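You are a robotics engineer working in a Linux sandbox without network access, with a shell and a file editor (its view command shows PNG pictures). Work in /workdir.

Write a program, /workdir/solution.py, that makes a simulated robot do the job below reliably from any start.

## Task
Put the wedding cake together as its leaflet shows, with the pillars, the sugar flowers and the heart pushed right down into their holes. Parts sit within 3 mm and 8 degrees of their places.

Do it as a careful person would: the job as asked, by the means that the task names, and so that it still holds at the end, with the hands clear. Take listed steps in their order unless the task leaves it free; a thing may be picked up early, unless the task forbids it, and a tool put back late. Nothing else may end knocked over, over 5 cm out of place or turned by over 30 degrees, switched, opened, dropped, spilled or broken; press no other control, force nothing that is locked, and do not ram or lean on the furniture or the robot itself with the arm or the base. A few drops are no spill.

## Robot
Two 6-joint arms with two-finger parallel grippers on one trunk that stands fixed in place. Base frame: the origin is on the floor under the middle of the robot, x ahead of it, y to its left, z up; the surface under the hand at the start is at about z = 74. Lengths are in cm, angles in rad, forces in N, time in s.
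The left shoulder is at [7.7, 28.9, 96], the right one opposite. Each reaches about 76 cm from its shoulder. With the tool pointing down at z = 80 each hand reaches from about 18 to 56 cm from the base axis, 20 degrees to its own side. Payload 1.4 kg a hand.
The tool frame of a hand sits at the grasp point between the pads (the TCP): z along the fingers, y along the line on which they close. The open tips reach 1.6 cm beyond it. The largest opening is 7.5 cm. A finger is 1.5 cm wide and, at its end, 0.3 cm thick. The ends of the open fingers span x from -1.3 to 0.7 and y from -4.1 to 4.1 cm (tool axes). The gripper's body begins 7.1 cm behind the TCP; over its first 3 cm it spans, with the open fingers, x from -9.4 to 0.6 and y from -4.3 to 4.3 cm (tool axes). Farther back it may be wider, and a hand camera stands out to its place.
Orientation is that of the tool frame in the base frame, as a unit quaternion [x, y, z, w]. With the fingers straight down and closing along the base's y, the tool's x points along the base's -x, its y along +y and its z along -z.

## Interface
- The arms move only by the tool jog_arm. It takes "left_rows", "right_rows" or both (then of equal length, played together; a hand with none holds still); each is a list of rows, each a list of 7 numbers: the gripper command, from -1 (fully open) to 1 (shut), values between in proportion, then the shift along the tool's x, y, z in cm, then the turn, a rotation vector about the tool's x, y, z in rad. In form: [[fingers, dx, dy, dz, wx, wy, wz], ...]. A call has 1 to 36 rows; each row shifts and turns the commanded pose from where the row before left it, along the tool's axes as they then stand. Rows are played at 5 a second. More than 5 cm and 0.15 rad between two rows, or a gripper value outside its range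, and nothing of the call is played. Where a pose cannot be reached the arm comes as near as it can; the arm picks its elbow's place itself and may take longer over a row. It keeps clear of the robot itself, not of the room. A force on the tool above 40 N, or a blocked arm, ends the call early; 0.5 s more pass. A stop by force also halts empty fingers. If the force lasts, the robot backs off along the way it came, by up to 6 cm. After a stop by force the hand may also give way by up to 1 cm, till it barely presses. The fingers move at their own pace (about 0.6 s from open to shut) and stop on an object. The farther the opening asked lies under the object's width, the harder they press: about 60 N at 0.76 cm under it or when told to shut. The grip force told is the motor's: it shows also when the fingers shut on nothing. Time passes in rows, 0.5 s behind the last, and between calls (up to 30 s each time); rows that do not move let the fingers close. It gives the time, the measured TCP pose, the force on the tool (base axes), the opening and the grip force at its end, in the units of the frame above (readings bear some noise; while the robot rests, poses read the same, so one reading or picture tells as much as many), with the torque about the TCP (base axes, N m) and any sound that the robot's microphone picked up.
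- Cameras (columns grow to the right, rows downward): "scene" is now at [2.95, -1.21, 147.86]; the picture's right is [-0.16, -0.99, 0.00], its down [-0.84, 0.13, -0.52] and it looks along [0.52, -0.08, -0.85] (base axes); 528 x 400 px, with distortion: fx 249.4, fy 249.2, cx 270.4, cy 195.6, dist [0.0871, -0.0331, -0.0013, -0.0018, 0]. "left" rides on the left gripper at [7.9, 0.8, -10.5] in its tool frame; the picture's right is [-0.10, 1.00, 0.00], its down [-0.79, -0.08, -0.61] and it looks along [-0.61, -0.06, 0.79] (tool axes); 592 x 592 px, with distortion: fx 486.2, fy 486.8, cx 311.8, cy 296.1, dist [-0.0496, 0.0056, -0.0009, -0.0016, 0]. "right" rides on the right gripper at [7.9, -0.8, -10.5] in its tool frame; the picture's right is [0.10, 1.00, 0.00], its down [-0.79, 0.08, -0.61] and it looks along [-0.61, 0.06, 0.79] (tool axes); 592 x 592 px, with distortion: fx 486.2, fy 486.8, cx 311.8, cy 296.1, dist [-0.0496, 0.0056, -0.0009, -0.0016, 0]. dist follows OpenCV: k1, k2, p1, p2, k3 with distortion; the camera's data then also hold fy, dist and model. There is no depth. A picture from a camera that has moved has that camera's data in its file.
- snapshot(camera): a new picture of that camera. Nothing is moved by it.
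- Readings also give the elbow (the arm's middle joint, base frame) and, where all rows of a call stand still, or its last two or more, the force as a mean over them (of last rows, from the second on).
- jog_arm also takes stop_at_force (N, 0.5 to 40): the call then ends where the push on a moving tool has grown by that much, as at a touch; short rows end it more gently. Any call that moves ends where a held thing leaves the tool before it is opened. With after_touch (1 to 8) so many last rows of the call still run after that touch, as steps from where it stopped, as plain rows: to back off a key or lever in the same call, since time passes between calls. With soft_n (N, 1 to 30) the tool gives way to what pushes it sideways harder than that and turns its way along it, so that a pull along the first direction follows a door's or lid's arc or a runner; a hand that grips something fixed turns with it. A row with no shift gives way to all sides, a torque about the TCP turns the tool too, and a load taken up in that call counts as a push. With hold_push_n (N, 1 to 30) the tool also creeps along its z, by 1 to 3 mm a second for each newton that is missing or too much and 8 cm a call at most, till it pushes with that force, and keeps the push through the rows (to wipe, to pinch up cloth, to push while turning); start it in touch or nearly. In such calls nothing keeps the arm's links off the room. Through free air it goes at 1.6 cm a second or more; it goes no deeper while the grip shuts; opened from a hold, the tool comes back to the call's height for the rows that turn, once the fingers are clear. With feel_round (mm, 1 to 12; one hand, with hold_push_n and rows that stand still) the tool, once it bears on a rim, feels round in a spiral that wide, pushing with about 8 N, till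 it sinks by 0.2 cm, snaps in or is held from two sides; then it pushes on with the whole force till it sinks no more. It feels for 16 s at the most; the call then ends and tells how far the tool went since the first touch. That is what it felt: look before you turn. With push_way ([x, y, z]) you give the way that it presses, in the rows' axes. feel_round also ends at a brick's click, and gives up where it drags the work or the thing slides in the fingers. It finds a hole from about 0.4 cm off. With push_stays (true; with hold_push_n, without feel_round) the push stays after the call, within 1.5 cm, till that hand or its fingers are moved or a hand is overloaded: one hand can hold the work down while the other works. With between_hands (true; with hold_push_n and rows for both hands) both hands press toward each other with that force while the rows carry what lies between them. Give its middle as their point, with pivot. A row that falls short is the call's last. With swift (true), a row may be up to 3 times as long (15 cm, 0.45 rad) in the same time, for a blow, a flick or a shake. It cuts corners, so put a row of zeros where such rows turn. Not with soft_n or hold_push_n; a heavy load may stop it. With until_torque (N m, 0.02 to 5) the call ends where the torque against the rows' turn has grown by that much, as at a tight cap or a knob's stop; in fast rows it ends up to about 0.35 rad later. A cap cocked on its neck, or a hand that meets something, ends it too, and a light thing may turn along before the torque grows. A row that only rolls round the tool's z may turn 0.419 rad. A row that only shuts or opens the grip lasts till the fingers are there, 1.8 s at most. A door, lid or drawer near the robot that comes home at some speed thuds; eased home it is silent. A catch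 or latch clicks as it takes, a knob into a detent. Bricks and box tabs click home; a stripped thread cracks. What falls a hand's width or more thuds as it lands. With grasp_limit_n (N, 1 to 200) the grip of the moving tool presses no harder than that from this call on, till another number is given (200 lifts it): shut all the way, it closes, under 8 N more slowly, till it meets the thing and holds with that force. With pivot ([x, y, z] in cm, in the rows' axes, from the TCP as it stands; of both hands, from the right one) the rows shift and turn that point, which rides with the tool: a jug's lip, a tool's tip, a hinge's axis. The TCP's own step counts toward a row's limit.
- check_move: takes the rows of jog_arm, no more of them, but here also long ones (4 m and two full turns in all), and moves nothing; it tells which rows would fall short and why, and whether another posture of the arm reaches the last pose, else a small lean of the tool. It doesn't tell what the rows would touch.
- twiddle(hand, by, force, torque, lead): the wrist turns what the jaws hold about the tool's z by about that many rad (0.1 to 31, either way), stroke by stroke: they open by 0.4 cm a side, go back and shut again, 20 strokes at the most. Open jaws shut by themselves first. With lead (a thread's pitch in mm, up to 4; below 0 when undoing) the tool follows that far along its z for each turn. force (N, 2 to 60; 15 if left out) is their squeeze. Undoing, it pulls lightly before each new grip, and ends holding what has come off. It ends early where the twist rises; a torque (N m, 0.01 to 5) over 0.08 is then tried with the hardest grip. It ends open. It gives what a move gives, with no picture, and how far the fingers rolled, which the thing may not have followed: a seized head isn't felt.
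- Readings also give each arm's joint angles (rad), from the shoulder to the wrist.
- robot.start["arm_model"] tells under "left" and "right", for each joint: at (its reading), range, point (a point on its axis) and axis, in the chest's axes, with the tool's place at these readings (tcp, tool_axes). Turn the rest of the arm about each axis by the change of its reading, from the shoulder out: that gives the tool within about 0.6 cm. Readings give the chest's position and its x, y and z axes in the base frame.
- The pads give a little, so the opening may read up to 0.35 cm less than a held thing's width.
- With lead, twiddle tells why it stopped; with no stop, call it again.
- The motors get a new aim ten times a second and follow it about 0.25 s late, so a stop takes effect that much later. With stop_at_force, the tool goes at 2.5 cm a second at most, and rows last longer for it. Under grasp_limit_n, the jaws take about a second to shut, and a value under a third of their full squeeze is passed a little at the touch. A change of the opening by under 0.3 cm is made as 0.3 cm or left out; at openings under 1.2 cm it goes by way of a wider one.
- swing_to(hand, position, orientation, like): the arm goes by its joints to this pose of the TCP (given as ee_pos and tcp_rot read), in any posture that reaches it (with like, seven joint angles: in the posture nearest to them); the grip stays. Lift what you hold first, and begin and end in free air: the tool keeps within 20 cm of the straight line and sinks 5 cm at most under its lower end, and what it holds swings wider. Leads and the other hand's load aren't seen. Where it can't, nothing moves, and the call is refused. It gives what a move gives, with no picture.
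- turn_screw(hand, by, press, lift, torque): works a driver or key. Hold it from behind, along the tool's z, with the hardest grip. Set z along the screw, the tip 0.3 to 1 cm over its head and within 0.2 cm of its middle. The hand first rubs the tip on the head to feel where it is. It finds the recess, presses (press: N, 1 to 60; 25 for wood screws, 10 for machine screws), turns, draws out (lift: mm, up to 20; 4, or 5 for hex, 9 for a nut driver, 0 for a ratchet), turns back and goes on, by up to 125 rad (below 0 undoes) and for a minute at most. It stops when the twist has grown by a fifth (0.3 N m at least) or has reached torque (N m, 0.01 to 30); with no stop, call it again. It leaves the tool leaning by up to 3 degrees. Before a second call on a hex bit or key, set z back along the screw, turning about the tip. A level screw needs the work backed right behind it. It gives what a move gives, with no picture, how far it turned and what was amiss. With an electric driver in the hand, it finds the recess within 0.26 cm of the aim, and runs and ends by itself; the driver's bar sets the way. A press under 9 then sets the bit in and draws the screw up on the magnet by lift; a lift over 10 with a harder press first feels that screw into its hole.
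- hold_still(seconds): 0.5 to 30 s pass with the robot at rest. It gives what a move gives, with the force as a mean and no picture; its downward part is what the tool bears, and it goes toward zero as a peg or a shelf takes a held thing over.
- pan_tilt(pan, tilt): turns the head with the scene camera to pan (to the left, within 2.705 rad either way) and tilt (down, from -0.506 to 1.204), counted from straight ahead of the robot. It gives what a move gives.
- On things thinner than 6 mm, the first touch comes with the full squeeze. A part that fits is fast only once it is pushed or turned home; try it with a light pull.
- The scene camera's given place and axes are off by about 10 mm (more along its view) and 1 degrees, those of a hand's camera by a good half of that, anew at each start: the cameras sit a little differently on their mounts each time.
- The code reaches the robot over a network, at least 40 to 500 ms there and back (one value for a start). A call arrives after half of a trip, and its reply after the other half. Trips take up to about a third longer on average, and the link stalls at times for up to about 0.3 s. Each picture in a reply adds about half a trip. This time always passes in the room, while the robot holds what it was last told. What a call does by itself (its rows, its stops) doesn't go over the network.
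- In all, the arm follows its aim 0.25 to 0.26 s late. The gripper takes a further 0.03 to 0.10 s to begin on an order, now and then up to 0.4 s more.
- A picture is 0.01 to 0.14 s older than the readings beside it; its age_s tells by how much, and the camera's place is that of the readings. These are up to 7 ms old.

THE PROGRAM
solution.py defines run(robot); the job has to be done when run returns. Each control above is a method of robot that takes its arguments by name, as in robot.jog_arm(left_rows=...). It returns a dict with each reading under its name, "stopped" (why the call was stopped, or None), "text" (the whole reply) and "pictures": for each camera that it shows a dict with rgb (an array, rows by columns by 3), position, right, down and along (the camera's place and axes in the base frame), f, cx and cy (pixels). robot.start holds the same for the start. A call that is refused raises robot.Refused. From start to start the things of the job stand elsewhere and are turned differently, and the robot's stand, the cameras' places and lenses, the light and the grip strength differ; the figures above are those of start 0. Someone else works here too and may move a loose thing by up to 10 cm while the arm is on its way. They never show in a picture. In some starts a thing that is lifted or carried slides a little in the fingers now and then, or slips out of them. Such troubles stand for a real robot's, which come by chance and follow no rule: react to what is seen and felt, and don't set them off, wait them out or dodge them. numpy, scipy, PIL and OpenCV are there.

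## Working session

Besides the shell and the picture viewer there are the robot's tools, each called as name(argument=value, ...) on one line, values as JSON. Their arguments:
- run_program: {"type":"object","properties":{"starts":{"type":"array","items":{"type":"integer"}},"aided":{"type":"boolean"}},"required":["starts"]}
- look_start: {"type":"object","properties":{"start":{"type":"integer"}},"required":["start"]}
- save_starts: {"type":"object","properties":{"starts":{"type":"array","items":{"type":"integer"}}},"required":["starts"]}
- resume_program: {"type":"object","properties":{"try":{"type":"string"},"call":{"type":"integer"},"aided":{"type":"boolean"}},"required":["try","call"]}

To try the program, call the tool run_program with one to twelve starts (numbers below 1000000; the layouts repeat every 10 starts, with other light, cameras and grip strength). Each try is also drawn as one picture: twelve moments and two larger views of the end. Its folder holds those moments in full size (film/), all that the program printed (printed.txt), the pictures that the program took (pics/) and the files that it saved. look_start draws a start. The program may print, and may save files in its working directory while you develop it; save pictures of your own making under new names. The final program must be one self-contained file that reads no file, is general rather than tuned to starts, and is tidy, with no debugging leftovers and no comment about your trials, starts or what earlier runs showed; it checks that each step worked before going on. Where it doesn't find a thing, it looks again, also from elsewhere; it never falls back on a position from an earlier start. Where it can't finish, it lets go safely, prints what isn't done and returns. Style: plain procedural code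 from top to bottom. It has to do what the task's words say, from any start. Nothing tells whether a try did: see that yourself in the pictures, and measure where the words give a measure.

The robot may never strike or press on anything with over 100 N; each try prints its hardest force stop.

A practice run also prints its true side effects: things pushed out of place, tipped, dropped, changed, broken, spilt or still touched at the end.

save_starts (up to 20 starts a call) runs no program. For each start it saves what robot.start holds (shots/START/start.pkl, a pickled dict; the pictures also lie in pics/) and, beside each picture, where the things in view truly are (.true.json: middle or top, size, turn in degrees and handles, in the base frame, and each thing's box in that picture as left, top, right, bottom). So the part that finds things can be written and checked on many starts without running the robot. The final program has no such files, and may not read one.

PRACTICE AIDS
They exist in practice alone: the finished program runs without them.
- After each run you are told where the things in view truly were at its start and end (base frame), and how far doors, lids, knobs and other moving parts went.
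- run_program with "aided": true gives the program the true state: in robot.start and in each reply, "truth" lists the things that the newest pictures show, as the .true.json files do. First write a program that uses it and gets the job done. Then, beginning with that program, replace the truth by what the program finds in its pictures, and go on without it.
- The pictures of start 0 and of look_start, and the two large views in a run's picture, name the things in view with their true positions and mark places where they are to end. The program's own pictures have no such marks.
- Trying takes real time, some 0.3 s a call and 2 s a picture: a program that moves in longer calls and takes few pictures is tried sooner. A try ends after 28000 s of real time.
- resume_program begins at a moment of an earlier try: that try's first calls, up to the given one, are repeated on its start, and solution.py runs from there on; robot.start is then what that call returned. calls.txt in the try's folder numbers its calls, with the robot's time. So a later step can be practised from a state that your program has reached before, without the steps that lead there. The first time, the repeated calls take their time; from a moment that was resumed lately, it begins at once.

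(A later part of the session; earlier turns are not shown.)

```bash
cd /workdir; cat dev/c55_see.py dev/c6_start.py
```

```text
# ---------------------------------------------------------------- seeing the parts

# Each colour as log(red / green) and log(blue / green), counted from the table's own.
PALETTE = np.array([(GREEN, 0, 0), (BLUE, 0, 0.2), (LEAF, -0.13, -0.45), (WHITE, 0.13, 0.04), (WHITE, 0.21, -0.01),
                    (WOOD, 0.28, -0.15), (WOOD, 0.38, -0.28), (YELLOW, 0.11, -0.3), (YELLOW, 0.25, -0.55),
                    (YELLOW, 0.5, -0.9), (PINK, 0.47, 0.12), (PINK, 0.68, 0.28), (RED, 1.2, 0.15)], np.float32)


def own_hand(view):
    """Where the hand hides the camera's picture."""
    mask = np.zeros(view.rgb.shape[:2], np.uint8)
    finger = np.array([(x, view.gap / 2 + y, z + 0.3) for z, r, xs in FINGER
                       for x in (xs[0] - r, xs[-1] + r) for y in (0, 2 * r)])
    palm = np.array([(x, y, z) for x in (-9.4, 0.6) for y in (-7, 0, 7) for z in (-9, -6.4)])
    for points in (finger, finger * [1, -1, 1], palm):
        cv2.fillConvexPoly(mask, cv2.convexHull(np.int32(project(view, view.tool_pos + points @ view.tool_rot.T))), 1)
    return cv2.dilate(mask, np.ones((5, 5), np.uint8)) > 0


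def table_colour(views, cake):
    points = np.vstack([ring(radius, np.arange(90, 225, 3.0)) for radius in (13.5, 15, 16.5)]) + [*cake[:2], TABLE_Z]
    values = np.vstack([sample(view, points[None], view.rgb * ~own_hand(view)[..., None])[0] for view in views])
    return np.median(np.log(values[values.min(1) > 20] + 4), axis=0)


def colours(view):
    """Each pixel's colour; 0 where the hand is in the way."""
    if view.colours is None:
        logs = np.log(cv2.GaussianBlur(view.rgb, (0, 0), 0.7) + np.float32(4)) - np.float32(view.arm.table_colour)
        red, green, blue = logs[..., :1], logs[..., 1:2], logs[..., 2:]
        unlike = (red - green - PALETTE[:, 1]) ** 2 + (blue - green - PALETTE[:, 2]) ** 2
        unlike[(red[..., 0] > 0.42) | (view.rgb[..., 0] > 248), :3] = 9
        view.colours = PALETTE[unlike.argmin(-1), 0].astype(np.uint16)
        view.colours[logs.max(-1) < -1.8] = DARK
        view.colours[own_hand(view)] = 0
    return view.colours


def match(view, thing, reach=0.0):
    """Slide the thing's drawn outline over the picture: the shift across the line of sight, quality and share seen."""
    middle, frame = middle_of(thing), frame_of(thing)
    depth = (middle - view.pos) @ view.rot[:, 2]
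    centre = project(view, middle)
    if depth < 6 or np.abs(centre - 296).max() > 300:
        return np.zeros(3), 0.0, 0.0
    scale = min(1.0, 4.0 * depth / view.matrix[0, 0] * (2 + 7 / thing.kind.spot[1]))
    per_cm = scale * view.matrix[0, 0] / depth
    pieces = [(colour, thing.foot + points @ frame.T) for colour, points in thing.kind.looks]
    pieces.sort(key=lambda piece: -norm(piece[1].mean(0) - view.pos))
    outlines = [scale * project(view, points) for _, points in pieces]
    rim, slack = int((0.3 + 0.12 * thing.kind.spot[1]) * per_cm) + 1, int(reach * per_cm)
    corner = np.vstack(outlines).min(0) - rim - 1
    size = np.int32(np.minimum(np.vstack(outlines).max(0) - corner + rim + 2, 500))
    drawn = np.zeros(size[::-1], np.uint8)
    for number, outline in enumerate(outlines, 1):
        cv2.fillConvexPoly(drawn, cv2.convexHull(np.int32(8 * (outline - corner))), number, shift=3)
    seen = cv2.warpAffine(colours(view), np.column_stack([scale * np.eye(2), slack - corner]),
                          tuple(size + 2 * slack), flags=cv2.INTER_NEAREST)
    score, shown, whole = 0, 0, 1e-6
    for number, (colour, _) in enumerate(pieces, 1):
        inside = (drawn == number).astype(np.float32)
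        around = cv2.dilate(inside, cv2.getStructuringElement(cv2.MORPH_ELLIPSE, (2 * rim + 1,) * 2))
        around *= drawn == 0 if (drawn[around > inside] == 0).any() else drawn != number
        if inside.any() and around.any():
            pattern = np.float32((inside / inside.sum() - around / around.sum()) * np.sqrt(inside.sum()))
            signs = np.float32(np.select([seen & colour > 0, (seen == 0) | (seen == LEAF)], [1, 0], -1))
            score += cv2.matchTemplate(signs, pattern, cv2.TM_CCORR) if slack else np.array([[(signs * pattern).sum()]])
            shown += (np.abs(pattern) * (seen[slack:slack + size[1], slack:slack + size[0]] > 0)).sum()
            whole += np.abs(pattern).sum()
    if shown < 0.3 * whole:
        return np.zeros(3), 0.0, 0.0
    steps = np.moveaxis(np.mgrid[-slack:slack + 1, -slack:slack + 1][::-1], 0, -1)
    score = score / shown - 0.06 * (norm(steps) / max(slack, 1)) ** 2
    best = np.unravel_index(score.argmax(), score.shape)
    weight = np.maximum(score - score[best] + 0.04, 0) * (norm(steps - steps[best]) < 0.3 * per_cm)
    ray = unit(straighten(view, centre + (steps * weight[..., None]).sum((0, 1)) / weight.sum() / scale)[0] @ view.rot.T)
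    return view.pos + ray * ((middle - view.pos) @ ray) - middle, float(score[best]), float(shown / whole)


def support_at(world, point):
    """The height of what lies under a point."""
    solids = solids_of(world, [thing for thing in world.things if thing.seated and thing.kind in TIERS])
    return max([TABLE_Z] + [solid[-1] for solid in solids if solid[-1] < point[2]
                            and distance_to([solid], point * [1, 1, 0] + (solid[-1] - 0.1) * UP) < 0])


def resting_height(world, thing):
    """Where the thing's middle is if it rests on what is under it, or stands in its holder."""
    kind, support = thing.kind, support_at(world, middle_of(thing) + 0.5 * UP)
    if thing.axis[2] > 0.95:
        sunk = {PILLAR.name: 2.9, COLLAR.name: 0, TOP_TIER.name: 0, MIDDLE_TIER.name: 0}.get(kind.name, kind.depth)
        return support + kind.middle - sunk * (support > 76.5)
    points = np.vstack([points for _, points in kind.looks]) - kind.middle * UP
    return support - (points @ frame_of(thing)[2]).min()


def centre_on(world, thing, views, reach, trust):
    """Shift the thing to where the views show it. `trust` is how much its resting height counts against a view."""
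    shifts, qualities, shares = map(np.array, zip(*[match(view, thing, reach) for view in views]))
    weights = shares ** 2 * np.maximum(qualities, 0) ** 3
    rise = resting_height(world, thing) - middle_of(thing)[2]
    rays = unit([middle_of(thing) - view.pos for view in views])
    across = np.eye(3) - rays[:, :, None] * rays[:, None, :]
    level = np.outer(UP, UP) * trust * (weights.max() + 1e-3) / (1 + (rise / 0.8) ** 4)
    move = np.zeros(3)
    for _ in range(3):
        fair = weights / (1 + (norm(apply(across, shifts - move)) / 0.5) ** 2)
        move = np.linalg.solve((fair[:, None, None] * across).sum(0) + level + 1e-3 * np.eye(3), fair @ shifts + level @ UP * rise)
    thing.foot = thing.foot + move
    doubts = np.minimum(norm(apply(across, shifts - move)) ** 2, 1) * 0.3
    weights = shares ** 2 * np.maximum(qualities, 0.25)
    thing.quality = weights @ (qualities - doubts) / (weights.sum() + 0.1)
    return shares > 0


def posed(thing, axis, yaw):
    """The thing turned about its middle."""
    return make_thing(thing.kind, middle_of(thing) - thing.kind.middle * unit(axis), axis, yaw)


def agreement(thing, views, shifts):
    """How well the thing fits the views as it is, each view with its own small error."""
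    fits = np.array([match(view, make_thing(thing.kind, thing.foot + shift, thing.axis, thing.yaw))[1:]
                     for view, shift in zip(views, shifts)])
    weights = fits[:, 1] ** 2 * (np.maximum(fits[:, 0], 0) + 0.2)
    return weights @ fits[:, 0] / (weights.sum() + 0.15)


def poses_of(kind):
    """The ways (axis, yaw) in which a part can rest, in groups of about the same height, and a doubt for each."""
    around = ring(1, np.arange(0, 360, 20))
    if kind in FLOWERS:
        tilted = [(np.sin(tilt) * way + np.cos(tilt) * UP, 0) for tilt in np.radians([69, 92, 120, 148]) for way in around]
        return [([(UP, 0)], 0.0), ([(-UP, 0)] + tilted, 0.05)]
    if kind is HEART:
        return [([(UP, yaw) for yaw in HEADINGS[:18:2]], 0.0), ([(way, np.arctan2(way[1], way[0])) for way in around], 0.2)]
    if kind is PILLAR:
        return [([(UP, 0)], 0.0), ([(way, 0) for way in around], 0.1)]
    return [([(UP, 0)], 0.0)]


def fit_thing(world, rough, views, reach):
    """The pose, near this one, in which the part best fits the views."""
    kind, best = rough.kind, rough
    views = [view for view, shown in zip(views, centre_on(world, rough, views, reach, 0.05)) if shown]
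    if rough.quality < 0.12:
        return rough
    views = sorted(views, key=lambda view: -np.prod(match(view, rough, 0.6)[1:]))[:5]
    ray, rough.quality = middle_of(rough) - views[0].pos, 0.0
    for poses, doubt in poses_of(kind):
        thing = posed(rough, *poses[0])
        rise = resting_height(world, thing) - middle_of(thing)[2]
        if abs(rise) > 2.6:
            continue
        thing.foot += ray * rise / ray[2]
        centre_on(world, thing, views, 0.7, 2.0)
        for step in (0, 0.2, 0.1, 0.05) * (len(poses) > 1):
            if step and kind is HEART and thing.axis[2] > 0.9:
                poses = [(UP, thing.yaw + way) for way in (0, -step, step)]
            elif step:
                ways = ring(step, np.arange(0, 360, 60 if kind in FLOWERS else 90)) @ tipped_to(thing.axis).T
                poses = [(thing.axis + way * [1, 1, kind in FLOWERS], thing.yaw) for way in (0 * UP, *ways)
                         if thing.axis[2] + way[2] < 0.45]
            shifts = [match(view, thing, 0.5)[0] for view in views]
            thing = max((posed(thing, *pose) for pose in poses), key=lambda trial: agreement(trial, views, shifts))
        centre_on(world, thing, views, 0.6, 2.0)
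        thing.quality -= doubt
        best = max(best, thing, key=lambda thing: thing.quality)
    return best


def top_view(views, grid, z, colour):
    """The share of the views that show this colour at each grid point on the level z."""
    hits, count = 0, 0.6
    for view in views:
        points = grid + z * UP
        pixels = np.float32(project(view, points))
        seen = cv2.remap(colours(view), pixels[..., 0], pixels[..., 1], cv2.INTER_NEAREST)
        weight = (seen > 0) * np.maximum(unit(view.pos - points)[..., 2], 0) ** 2
        hits, count = hits + weight * (seen & colour > 0), count + weight
    return np.float32(hits / count)


def grid_around(x, y, length, width):
    """Points 0.4 apart; rows run along x and columns along y."""
    xs, ys = np.meshgrid(np.arange(x - length, x + length, 0.4), np.arange(y - width, y + width, 0.4), indexing="ij")
    return np.stack([xs, ys, 0 * xs], -1)


def stands_out(picture, length, width, rounding, rim, yaw=0.0):
    """How much more of the picture lies in a rounded box than in a rim around it, at each grid point."""
    half = 0.4 * np.ceil((np.hypot(length, width) + rounding + rim) / 0.4)
    beside = distance_to([(0, 0, yaw, length, width, rounding, 999)], grid_around(0, 0, half + 0.2, half + 0.2) + [0.2, 0.2, 200])
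    inside, around = beside < 0, (beside > 0.3) & (beside < rim)
    return cv2.filter2D(picture, -1, np.float32(inside / inside.sum() - around / around.sum()), borderType=cv2.BORDER_CONSTANT)


def find_box(picture, grid, length, width, yaws):
    """The x, y and yaw of the box with these half sides that stands out best in a top view."""
    scores = np.array([stands_out(picture, length, width, 0, 2.5, yaw) for yaw in yaws])
    best, row, column = np.unravel_index(scores.argmax(), scores.shape)
    return (*grid[row, column, :2], yaws[best])


def find_fixtures(world, views):
    """The flower block, the pillar rack and the leaflet, which leans back from its foot."""
    grid = grid_around(*world.cake[:2], 25, 62)
    for name, colour, length, width, top in (("block", BLUE, 8.5, 10.5, 77.2), ("rack", WOOD, 9.0, 3.0, 77.4)):
        picture = np.minimum(top_view(views, grid, TABLE_Z, colour), top_view(views, grid, top, colour))
        world.fixtures[name] = [(*find_box(picture, grid, length, width, np.arange(-1.56, 1.57, 0.06)), length, width, 0, top)]
    paper = top_view(views, grid, TABLE_Z, WHITE | WOOD) - top_view(views, grid, TABLE_Z, GREEN | BLUE)
    paper[norm(grid[..., :2] - world.cake[:2]) < 13] = -0.5
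    x, y, yaw = find_box(paper[50:-8], grid[50:], 3.0, 21.0, np.arange(-0.36, 0.37, 0.04))
    world.fixtures["leaflet"] = [(x + (back + 7) * np.cos(yaw), y + (back + 7) * np.sin(yaw), yaw, 10, 22.3, 0, top)
                                 for back, top in ((0, 77), (1.4, 80), (2.9, 84), (4.8, 89), (7.3, 95), (10, 102))]
    world.fixtures["unknown"] = [(45, 0, 0, 30, 70, 0, 87)]


def overlap(a, b):
    """Whether two things would take the same room."""
    reach = [thing.kind.spot[1] for thing in (a, b)]
    offset = middle_of(a) - middle_of(b)
    return norm(offset[:2]) < 0.75 * sum(reach) and abs(offset[2]) < 1.5 + sum(reach)


def missing(world, kind):
    return kind.count - sum(thing.kind is kind for thing in world.things)


def find_parts(world, views, grid, on_cake=()):
    """Add the missing parts that the views show within the grid, on the table and at these levels on the cake."""
    fixtures = solids_of(world, [thing for thing in world.things if thing.seated])
    on_table = cv2.blur(top_view(views, grid, TABLE_Z, GREEN | BLUE), (25, 25)) > 0.12
    found = []
    for kind in KINDS:
        if not missing(world, kind):
            continue
        colour, radius, levels = kind.spot
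        levels += () if colour & WHITE else on_cake
        scores = np.array([stands_out(top_view(views, grid, z, colour), 0, 0, radius, 1 + radius / 4)
                           * (norm(grid[..., :2] - world.cake[:2]) < 10 if z in on_cake else on_table)
                           * (distance_to(fixtures, grid + z * UP) > 0) for z in levels])
        guesses = []
        if kind is PILLAR:
            x, y, yaw = world.fixtures["rack"][0][:3]
            guesses = [np.array([x + slot * np.cos(yaw), y + slot * np.sin(yaw), levels[-1]]) for slot in (-6, 0, 6)]
        while len(guesses) < missing(world, kind) + 3 + 4 * (colour & YELLOW > 0) and scores.max() > 0.12:
            level, row, column = np.unravel_index(scores.argmax(), scores.shape)
            scores[:, norm(grid - grid[row, column]) < 1.6 * radius + 0.3] = 0
            guesses.append(grid[row, column] + levels[level] * UP)
        for middle in guesses:
            thing = make_thing(kind, middle - kind.middle * UP)
            if not any(overlap(thing, other) for other in world.things):
                found.append(fit_thing(world, thing, views, 1.2))
    for thing in sorted(found, key=lambda thing: -thing.quality):
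        if thing.quality > 0.3 and missing(world, thing.kind) and not any(overlap(thing, other) for other in world.things):
            world.things.append(thing)
    say('  candidates', [(t.kind.name, middle_of(t), float(t.quality)) for t in found if t.quality > .2 and not any(t is o for o in world.things)])  #D


# ---------------------------------------------------------------- getting ready

def cake_in(view):
    """The cake's x, y and yaw from three holes: for the pillars, in them or for the buds; None if it doesn't show."""
    spots = dark_spots(view)
    for z, width, radius in ((CAKE_TOP, 1.7, 4.6), (PILLAR_TOP, 1.05, 4.6), (MIDDLE_TOP, 0.6, -4.5)):
        _, places, widths = holes_on_level(view, z, spots)
        for trio in combinations(places[np.abs(np.log(widths / width)) < 0.3], 3):
            cubes = ((trio - np.mean(trio, 0)) @ [1, 1j, 0] / radius) ** 3
            if np.abs(cubes - cubes.mean()).max() < 0.45 and 0.6 < abs(cubes.mean()) < 1.6:
                return np.array([*np.mean(trio, 0)[:2], np.angle(cubes.mean()) / 3])
    return None


def look_down(world, target, distance):
    """A picture of the target from as nearly above as the nearer arm can take it; None if it can't get there."""
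    arm = world.arms[HANDS[int(target[1] < 0)]]
    park(world, other_arm(world, arm))
    q, rays, distances = viewpoints(world, arm, np.array(target), 0.85 * distance, 1.4 * distance, (-0.2, -0.1))
    scores = -2 * rays[:, 2] - np.abs(np.log(distances / distance)) + ease_of(q) - 0.2 * norm(q[:, 4:])
    return None if travel_to_best(world, arm, q, scores) is None else look(world, arm)


def search_cake(world):
    for x, y in ((48, 0), (38, -1), (58, 0), (48, 20), (48, -20), (35, 25), (35, -25), (58, 25), (58, -25)):
        view = look_down(world, (x, y, CAKE_TOP), 38)
        cake = view and cake_in(view)
        if cake is not None:
            return cake
    return None


def sight_cake(world, arm, count=12):
    """Take pictures of the bottom tier from postures that differ as much as they can."""
    middle, random = np.array([*world.cake[:2], CAKE_TOP]), world.random.uniform
    facing = np.arctan2(*(middle - arm.base)[1::-1])
    rots = leaning(facing + random(-0.9, 0.9, 1500), random(-0.2, 0.8, 1500), random(-0.8, 0.8, 1500))
    rays = apply(rots @ arm.cam_rot, unit(random([-0.1, -0.25, 1], [0.1, -0.08, 1], (1500, 3))))
    q = joints_for(arm, middle - rays * random(21, 33, (1500, 1)) - rots @ arm.cam_pos, rots)
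    q = q[(clearance(world, arm, q) > 2) & (joint_room(q) > 0.15) & (np.nan_to_num(q[:, 2]) > 0.4) & (rays[:, 2] < -0.55)]
    chosen, views = [0] * (len(q) > 0), []
    while 0 < len(chosen) < count:
        chosen.append(norm(q[:, None] - q[chosen]).min(1).argmax())
    while chosen:
        nearest = min(chosen, key=lambda i: norm(q[i] - arm.q))
        chosen.remove(nearest)
        if travel(world, arm, q[nearest]):
            views.append(look(world, arm))
            add_sight(world, views[-1], 4.5)
    if views:
        arm.tips, arm.table_colour = find_fingertips(views), table_colour(views, world.cake)


def set_cake(world, cake):
    """Note where the cake stands, with all that sits on it."""
    for thing in world.things:
        if thing.seated:
            thing.foot = turn(2, cake[2] - world.cake[2]) @ (thing.foot - world.cake * [1, 1, 0]) + cake * [1, 1, 0]
    world.cake, world.fixtures["cake"] = cake, [(*cake, 0, 0, 9.9, CAKE_TOP), (*cake, 0, 0, 12, 75.2)]


def follow_cake(world):
    """Look whether the cake has been moved."""
    for x, y in world.cake[:2] + [(0, 0), (-7, 0), (0, 8), (0, -8)]:
        view = look_down(world, (x, y, CAKE_TOP + 4), 36)
        cake = view and cake_in(view)
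        say('  follow cake', cake, world.cake)  #D
        if cake is not None:
            if norm((cake - world.cake) * [1, 1, 8]) > 0.8:
                set_cake(world, cake)
            return


def get_ready(world):
    """Find the bottom tier and calibrate both arms on it. Tells whether that worked."""
    world.fixtures["unknown"] = [(45, 0, 0, 25, 70, 0, 88), (67, 0, 0, 20, 70, 0, 101)]
    for arm in world.arms.values():
        take_over(world, arm)
    for arm in world.arms.values():
        park(world, arm)
    for _ in range(3):
        world.cake = world.cake_guess = search_cake(world)
        if world.cake is None:
            continue
        world.fixtures["unknown"][1] = (world.cake[0] + 28, 0, 0, 20, 70, 0, 101)
        for arm in world.arms.values():
            arm.sights = []
            park(world, other_arm(world, arm))
            sight_cake(world, arm)
        if min(len(arm.sights) for arm in world.arms.values()) >= 8 and calibrate(world) < 5:
            set_cake(world, world.cake)
            return True
    return False


def scan(world, places, distance):
    views = [look_down(world, (x, y, TABLE_Z + 2), distance) for x, y in places]
    return [view for view in views if view]


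def sweep(world, xs, ys, distance):
    """Pictures of the table on both sides of the cake, row by row."""
    return scan(world, [world.cake[:2] + [x, side * y] for side in (-1, 1) for row, y in enumerate(ys)
                        for x in xs[::(-1) ** row]], distance)


def survey(world):
    """Find the table's extent, the fixtures and the parts."""
    views = sweep(world, (-13, 5), (9, 22, 36, 48), 38)
    find_fixtures(world, views)
    views += sweep(world, (-16, -3, 9), (15, 31, 47), 32)
    grid = grid_around(*world.cake[:2], 25, 62)
    world.table = cv2.convexHull(np.float32(grid[cv2.blur(top_view(views, grid, TABLE_Z, GREEN), (7, 7)) > 0.7][:, :2]))
    del world.fixtures["unknown"]
    find_parts(world, views, grid)


def find_again(world, kind, near=None):
    """Search for missing parts of a kind: round the place where one was last seen, then all over the table."""
    on_cake = (CAKE_TOP + 1.2, MIDDLE_TOP + 1.2)
    say('  FIND AGAIN', kind.name, near, missing(world, kind))  #D
    if near is not None and missing(world, kind):
        places = np.maximum(near[:2] + ring(7, (45, 135, 225, 315))[:, :2], [22, -99])
        find_parts(world, scan(world, places, 32), grid_around(*near[:2], 16, 16), on_cake)
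    if missing(world, kind):
        shift = world.random.uniform(-3, 3)
        views = sweep(world, np.array([-16, -3, 10]) + shift, np.array([5, 17, 29, 41, 53]) + shift, 32)
        find_parts(world, views, grid_around(*world.cake[:2], 25, 62), on_cake)
```

```bash
cd /workdir; cat dev/c7_aim.py dev/c8_fetch.py
```

```text
# ---------------------------------------------------------------- measuring a held part

def sample(view, points, picture=None):
    """A picture's values at base-frame points (rows, columns, 3)."""
    pixels = project(view, points).astype(np.float32)
    picture = view.rgb if picture is None else picture
    return cv2.remap(picture.astype(np.float32), pixels[..., 0], pixels[..., 1], cv2.INTER_LINEAR)


def find_hole(view, hole, width, reach):
    """Where, on its level, a dark round hole shows near the place where it is expected; None if it doesn't."""
    step = width / 30
    reach *= norm(hole - view.pos) / max(view.pos[2] - hole[2], 1.0)
    span = step * np.arange(-int(reach / step) - 26, int(reach / step) + 27)
    points = hole + np.stack([*np.meshgrid(span, span), np.zeros((len(span), len(span)))], -1)
    grey = sample(view, points).mean(2)
    radius = np.hypot(*np.mgrid[-24:25, -24:25])
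    inside, outside = (np.float32(m / m.sum()) for m in (radius < 15, (radius > 15) & (radius < 23)))
    contrast = cv2.filter2D(np.log(grey + 10), -1, outside - inside)
    rays = unit(points - view.pos)
    aside = norm(np.cross(rays, hole - view.pos)) * norm(hole - view.pos) / max(view.pos[2] - hole[2], 1.0) / reach
    best = np.unravel_index(np.where(aside < 1, contrast * (1 - 0.3 * aside ** 2), 0).argmax(), grey.shape)
    if contrast[best] < 0.25 or grey[norm(points - points[best]) < 0.6 * width].min() == 0:
        return None
    weight = np.maximum(contrast - 0.8 * contrast[best], 0) * (norm(points - points[best]) < width / 2)
    return (points * weight[..., None]).sum((0, 1)) / weight.sum()


def hole_shift(view, holes, width, reach):
    """How far, across the line of sight, these holes are from where the picture shows them; None if none shows."""
    shifts = []
    for hole in holes:
        seen = find_hole(view, hole, width, reach) if view.pos[2] > hole[2] + 2.5 else None
        if seen is not None:
            ray = unit(seen - view.pos)
            shifts.append(hole - seen - ray * ((hole - seen) @ ray))
    if not shifts:
        return None
    typical = min(shifts, key=lambda shift: norm(shifts - shift).sum() + 0.5 * norm(shift))
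    return np.mean([shift for shift in shifts if norm(shift - typical) < 0.25], 0)


def tier_turn(tier, views):
    """By how much the middle tier is turned from its supposed yaw, going by the holes in its top; None if none shows."""
    frame, total = frame_of(tier), 0
    seen = []
    for view in views:
        local = Record(**dict(vars(view), pos=(view.pos - tier.foot) @ frame, rot=frame.T @ view.rot))
        _, places, widths = holes_on_level(local, BUD_HOLES[0, 2])
        spokes = places @ frame.T @ np.linalg.inv(tier.squash) @ frame @ [1, 1j, 0]
        seen.append(spokes[(np.abs(np.abs(spokes) - 4.5) < 0.8) & (np.abs(np.log(widths / 0.6)) < 0.5)])
    rough = np.angle(-np.sum(np.concatenate(seen) ** 3)) / 3
    holes = BUD_HOLES @ [1, 1j, 0] * np.exp(1j * rough)
    for spokes in seen:
        which, hole = np.nonzero(np.abs(spokes[:, None] - holes) < 1.0)
        total += spokes[which] @ holes[hole].conj() - spokes[which].sum() * holes[hole].conj().sum() / (len(hole) + 0.02)
    return rough + np.angle(total) if abs(total) > 0.1 else None


def outline_of(view, thing, axis):
    """Pixels along the outline of the thing's lower end, but for its top, and the outline's direction at each."""
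    circles = np.vstack([ring(radius, np.arange(0, 360, 6)) + height * UP for height, radius in thing.kind.edge])
    pixels = project(view, thing.foot + circles @ tipped_to(axis).T)
    starts = cv2.convexHull(np.float32(pixels), returnPoints=False)[:, 0]
    ends = np.roll(starts, -1)
    sides = pixels[ends] - pixels[starts]
    lengths = norm(sides) * (np.minimum(starts, ends) < len(pixels) - 60) * np.where(np.maximum(starts, ends) < 60, 1.7, 1)
    marks = np.linspace(0, lengths.sum(), 122)[1:-1]
    which = np.searchsorted(np.cumsum(lengths), marks)
    share = (np.cumsum(lengths)[which] - marks) / lengths[which]
    return pixels[ends[which]] - share[:, None] * sides[which], np.arctan2(*sides[which].T[::-1])


def trace(view, thing, reach):
    """Find the thing's outline near where it is expected: its shift across the line of sight, its axis, and how clear it is."""
    foot, tilts = thing.foot, np.arange(-0.2, 0.21, 0.025)
    ray = unit(foot - view.pos)
    slack, centre = int(reach * view.matrix[0, 0] / norm(foot - view.pos)) + 2, project(view, foot)
    logs = cv2.GaussianBlur(np.log(view.rgb + np.float32(10)), (0, 0), 0.8)
    down, right = np.gradient(logs, axis=(0, 1))
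    edges = [np.pad(np.sqrt(norm(down * np.cos(angle) - right * np.sin(angle)).clip(0, 0.12)), 2 * slack + 1, constant_values=0.08)
             for angle in np.arange(8) * np.pi / 8]
    axes = rotation(np.outer(tilts, ray)) @ thing.axis
    scores = np.zeros((len(axes), 2 * slack + 1, 2 * slack + 1))
    for score, trial in zip(scores, axes):
        pixels, angles = outline_of(view, thing, trial)
        for (column, row), angle in zip(np.rint(pixels + slack + 1).clip(0, 593 + 2 * slack).astype(int), angles):
            score += edges[int(round(angle * 8 / np.pi)) % 8][row:row + len(score), column:column + len(score)] / len(pixels)
    steps = np.stack(np.meshgrid(*[np.arange(-slack, slack + 1)] * 2), -1)
    scores -= 0.035 * (norm(steps) / slack) ** 2 + 0.25 * tilts[:, None, None] ** 2
    best = np.unravel_index(scores.argmax(), scores.shape)
    near = norm(steps - steps[best[1:]])
    weights = np.maximum(scores - scores[best] + 0.012, 0) * (near < 4)
    seen = unit(straighten(view, centre + (weights[..., None] * steps).sum((0, 1, 2)) / weights.sum())[0] @ view.rot.T)
    return view.pos + seen * norm(foot - view.pos) - foot, unit(weights.sum((1, 2)) @ axes), scores[best] - np.median(scores)


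def pink_ends(view, points, way, reach):
    """How far along this way from each point the picture turns from pink to something else, and how clearly."""
    steps = np.arange(-reach - 0.5, reach + 0.3, 0.025)
    signs = np.select([colours(view) & (PINK | RED) > 0, colours(view) > 0], [1, -1], 0)
    seen = sample(view, points[:, None] + steps[:, None] * way, signs)
    drops = np.array([np.correlate(line, np.append(np.full(20, 0.025), np.full(12, -0.5 / 12))) for line in seen])
    offsets = steps[20:len(drops[0]) + 20] - 0.012
    return offsets[(drops - 0.1 * (offsets / reach) ** 2).argmax(1)], drops.max(1)


def trace_ribbon(view, tier, reach):
    """Find a tier by its ribbon: its shift across the line of sight, its axis, and how clear it is."""
    (height, radius), axis = tier.kind.ribbon, tier.axis
    middle = tier.foot + height * axis
    ray = unit(middle - view.pos)
    side = unit(np.cross(axis, ray))
    for _ in range(3):
        frame = tier.squash @ tipped_to(axis)
        eye = np.linalg.solve(frame, view.pos - middle)
        angles = np.arctan2(eye[1], eye[0]) + np.arccos(radius / norm(eye[:2])) * np.linspace(-1, 1, 41)
        arc = ring(radius, np.degrees(angles)) @ frame.T
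        rises, clear = pink_ends(view, middle + arc[3:-3], axis, reach)
        design = np.column_stack([np.ones(35), -arc[3:-3]])
        fit = least_squares(lambda x: np.append((design @ x - rises) * (clear > 0.7), 1.5 * x[1:]),
                            np.zeros(4), loss="soft_l1", f_scale=0.04).x
        middle, axis = middle + fit[0] * axis, unit(axis + fit[1:])
        ends = [pink_ends(view, middle + end - np.outer(np.linspace(0.25, 0.65, 5), axis), np.sign(end @ side) * side, reach)
                for end in arc[[0, -1]]]
        widening = [np.median(offsets) for offsets, _ in ends]
        middle = middle + side * np.sign(arc[0] @ side) * (widening[0] - widening[1]) / 2
    shift = middle - height * axis - tier.foot
    clarity = min(np.median(clear), *(np.median(drops) for _, drops in ends)) * (abs(sum(widening)) < 0.7)
    DEV.wide = sum(widening)  #D
    return shift - ray * (shift @ ray), axis, clarity - 0.55


# ---------------------------------------------------------------- fetching a part

def forget(world, thing):
    world.things = [other for other in world.things if other is not thing]


def loose(world, kind):
    return [thing for thing in world.things if thing.kind is kind and not thing.seated]


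def look_round(world, arm, target, distance, count, without=None, steepness=0.8):
    """Pictures of the target from sides that differ as much as they can."""
    park(world, other_arm(world, arm))
    q, rays, distances = viewpoints(world, arm, target, distance, distance + 12)
    scores = 2 * np.minimum(open_view(world, arm, target, rays, without), 0.8) - 0.07 * distances + 0.5 * ease_of(q) \
        - 2 * np.abs(rays[:, 2] + steepness) + 3
    views = []
    while len(views) < count:
        best = travel_to_best(world, arm, q, scores - 0.2 * norm(q - arm.q))
        if best is None:
            break
        views.append(look(world, arm))
        scores -= 3 * np.exp(-(norm(rays - rays[best]) / 0.55) ** 2)
    return views


def inspect(world, arm, thing):
    """Look closely at how a part lies. Gives it as it is now, or None if it isn't there."""
    arm.grip = -1.0
    views = look_round(world, arm, middle_of(thing), 18 + 1.5 * thing.kind.spot[1], 3, thing)
    forget(world, thing)
    seen = fit_thing(world, make_thing(thing.kind, thing.foot, thing.axis, thing.yaw), views, 2.0) if views else None
    for v in views: keep(v, 'inspect', thing=dev_thing(seen))  #D
    say('  inspect', arm.name, dev_thing(seen), 'was', middle_of(thing), dev_truth(world, seen))  #D
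    if not seen or seen.quality < 0.3 or any(overlap(seen, other) for other in world.things):
        return None
    if seen.kind is MIDDLE_TIER:
        seen.yaw = tier_turn(make_thing(MIDDLE_TIER, seen.foot), views)
        say('  yaw', seen.yaw and np.degrees(seen.yaw))  #D
        if seen.yaw is None:
            return None
    world.things.append(seen)
    return seen


def holds(arm):
    """Whether the fingers are stopped at about the width of their load."""
    least, most = arm.load.widths
    return max(least - 0.4, 0.2) < arm.gap < 1.15 * most + 0.3


def let_go(world, arm, extra=1.0):
    """Open the fingers a little and draw back along them."""
    arm.load, arm.weight = None, 0.0
    set_opening(world, arm, arm.gap + extra)
    slide(world, arm, arm.pos - 4.5 * arm.rot[:, 2], arm.rot, 0.35)


def grip(world, arm, thing, rot, in_sight=True):
    """Take the part and lift it clear. Tells whether the hand holds it."""
    kind = thing.kind
    arm.grip = 1 - open_gap(thing) / 3.75
    if not park(world, other_arm(world, arm)) \
            or not travel(world, arm, joints_for(arm, grip_point(thing) - rot @ PINCH - 4.5 * rot[:, 2], rot)):
        say('  no route')  #D
        return False
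    for back in (2.0, 0.0):
        if in_sight:
            view = look(world, arm)
            shift, quality, _ = match(view, thing, 1.0)
            keep(view, 'last', thing=dev_thing(thing)); say('  last look', shift, quality, _)  #D
            if quality < 0.25 and back:
                return False
            thing.foot = thing.foot + shift * (quality > 0.25)
        slide(world, arm, grip_point(thing) - rot @ PINCH - back * rot[:, 2], rot, 0.25)
    miss = nudge(world, arm, PINCH, grip_point(thing), 0.12, 0.15, 4)
    say('  at grip', -miss, arm.force)  #D
    if norm(miss) > 0.6:
        let_go(world, arm, 0)
        return False
    for squeeze in (6, kind.squeeze) if kind is MIDDLE_TIER else (kind.squeeze,):
        set_opening(world, arm, 0, squeeze)
        take_readings(world, world.robot.hold_still(seconds=1.5 if kind in TIERS else 0.5))
    frame = rot.T @ frame_of(thing)
    pinch = (grip_point(thing) - arm.pos) @ arm.rot * [1, 0, 1]
    arm.load = Record(kind=kind, foot=pinch - thing.grip * frame[:, 2], frame=frame, widths=thing.widths)
    if holds(arm):
        arm.weight = kind.weight
        top, rot = arm.pos + lift_for(world, thing) * UP, arm.rot
        slide(world, arm, top + 0.5 * UP, rot, 0.25)
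        if arm.pos[2] < top[2] - 0.5:
            slide(world, arm, top + 1.5 * UP, rot, 0.25)
    keep(look(world, arm), 'lifted'); say('  lifted gap', arm.gap, 'lean', np.arctan2(-frame[0, 2], -frame[2, 2]), 'pinch', pinch, dev_truth(world, held(arm)))  #D
    if holds(arm):
        forget(world, thing)
        return True
    let_go(world, arm, open_gap(thing) - arm.gap)
    return False


def free_spots(world, room):
    """Places on the table with so much room round them, spread over it."""
    points = grid_around(*world.cake[:2], 24, 55)[::3, ::3].reshape(-1, 3) + TABLE_Z * UP
    inside = np.array([cv2.pointPolygonTest(world.table, tuple(point[:2]), True) for point in points])
    solids = [(*solid[:-1], 999) for solid in solids_of(world, world.things)]
    spare = np.minimum(distance_to(solids, points + 200 * UP), inside - 1) - room
    scores = np.where(spare > 0, np.minimum(spare, 2.5) - 0.1 * norm(points[:, :2] - [32, 0]), -99)
    spots = []
    while len(spots) < 10 and scores.max() > -99:
        spots.append(points[scores.argmax()])
        scores[norm(points - spots[-1]) < 7] = -99
    return spots


def lay_down(world, arm, merits):
    """Put the held part on the table so that it can be taken anew, in a better way."""
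    load, kind = arm.load, arm.load.kind
    headings, leans = (a.ravel() for a in np.meshgrid(HEADINGS[::2], np.radians(np.arange(-50, 66, 5.0))))
    rest = np.pi / 2 if kind in (HEART, PILLAR) else LYING * (kind in FLOWERS)
    rots = leaning(headings, leans) if rest else turn(2, HEADINGS) @ load.frame.T
    axes, width = rots @ load.frame[:, 2], load.widths[1]
    tilts = np.arccos(axes[:, 2].clip(-1, 1))
    points = np.vstack([points for _, points in kind.looks] + [0 * UP]) - kind.middle * UP
    heights = 0.15 - np.array([(points @ tipped_to(axis)[2]).min() for axis in axes])
    middle, options = load.foot + kind.middle * load.frame[:, 2], []
    for spot in free_spots(world, kind.spot[1] + 1.8):
        pos = spot + heights[:, None] * UP - rots @ middle
        steps = ((0, 0, width + 1.5), (3, 0, width), (0, 4.5, width + 1.5))
        scores = 0.3 * rate(world, arm, pos, rots, steps) - 3 * np.abs(tilts - rest + 0.1 * (kind in FLOWERS))
        scores[rate(world, arm, pos, rots, steps) < 0.8] = -99
        for _ in range(6 if rest else 1):
            best = scores.argmax()
            if scores[best] < -50:
                break
            way = unit(axes[best] * [1, 1, 0])
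            thing = posed(make_thing(kind, spot), np.sin(rest) * way + np.cos(rest) * UP, np.arctan2(way[1], way[0]))
            thing.foot[2] += resting_height(world, thing) - middle_of(thing)[2]
            options.append((scores[best] + max(best_grasp(world, thing, merits).score, -2), thing, pos[best], rots[best]))
            scores[unit(axes * [1, 1, 0]) @ way > 0.8] = -99
    if options:
        scores, things, pos, rots = zip(*options)
        best = travel_to_best(world, arm, joints_for(arm, np.array(pos) + 3 * UP, np.array(rots)), np.array(scores) - max(scores))
        if best is not None:
            slide(world, arm, pos[best] + 0.5 * UP, rots[best], 0.3)
            nudge(world, arm, 0 * UP, pos[best], 0.4, 0.12, 3)
            say('  lay down', dev_thing(things[best]), 'score', scores[best], 'tilt', np.degrees(np.arccos((rots[best] @ load.frame)[2, 2])), 'n', len(options), arm.pos - pos[best])  #D
            let_go(world, arm, 1.5)
            world.things.append(things[best])
            return
    say('  NO LAY DOWN', len(options))  #D
    let_go(world, arm)


def plan_fetch(world, things, merits):
    """The best grip on any of these parts: one that leads to the seat (`direct`), or else one for laying it down anew."""
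    for rank, planner in enumerate((lambda world, thing: best_grasp(world, thing, merits), grasp_to_lay_down, grasp_in_corner)):
        plan = max((planner(world, thing) for thing in things), key=lambda plan: plan.score)
        plan.direct, plan.rank = rank == 0, rank
        if plan.score > 0:
            break
    return plan


def fetch(world, seat):
    """Get a part for the seat into a hand that can put it there. Gives that arm, or None."""
    kind, merits = seat.kind, seat_merits(world, seat)
    say('FETCH', kind.name, seat.point, {h: m.max(1).round(1) for h, m in merits.items()})  #D
    for _ in range(10):
        things = loose(world, kind)
        if not things:
            find_again(world, kind)
            continue
        plan = plan_fetch(world, [thing for thing in things if thing.foot[2] > CAKE_TOP - 1] or things, merits)
        arm = plan.arm if plan.score > -4 else world.arms[HANDS[int(plan.thing.foot[1] < 0)]]
        thing, rank = inspect(world, arm, plan.thing), plan.rank
        if not thing:
            find_again(world, kind, middle_of(plan.thing))
            continue
        plan = plan_fetch(world, [thing], merits)
        if plan.rank > rank and plan_fetch(world, loose(world, kind), merits).rank < plan.rank:
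            continue
        say('  plan', plan.score, plan.rank, plan.score > -4 and plan.arm.name + str(plan.rank or '') + 's' * (plan.grip == 1), 't', world.reply['time_s'])  #D
        if plan.score > -4:
            thing.grip, thing.widths = plan.grip, plan.widths
            if grip(world, plan.arm, thing, plan.rot):
                if plan.direct:
                    return plan.arm
                lay_down(world, plan.arm, merits)
            thing.grip, thing.widths = kind.grip, kind.widths
    return None
```

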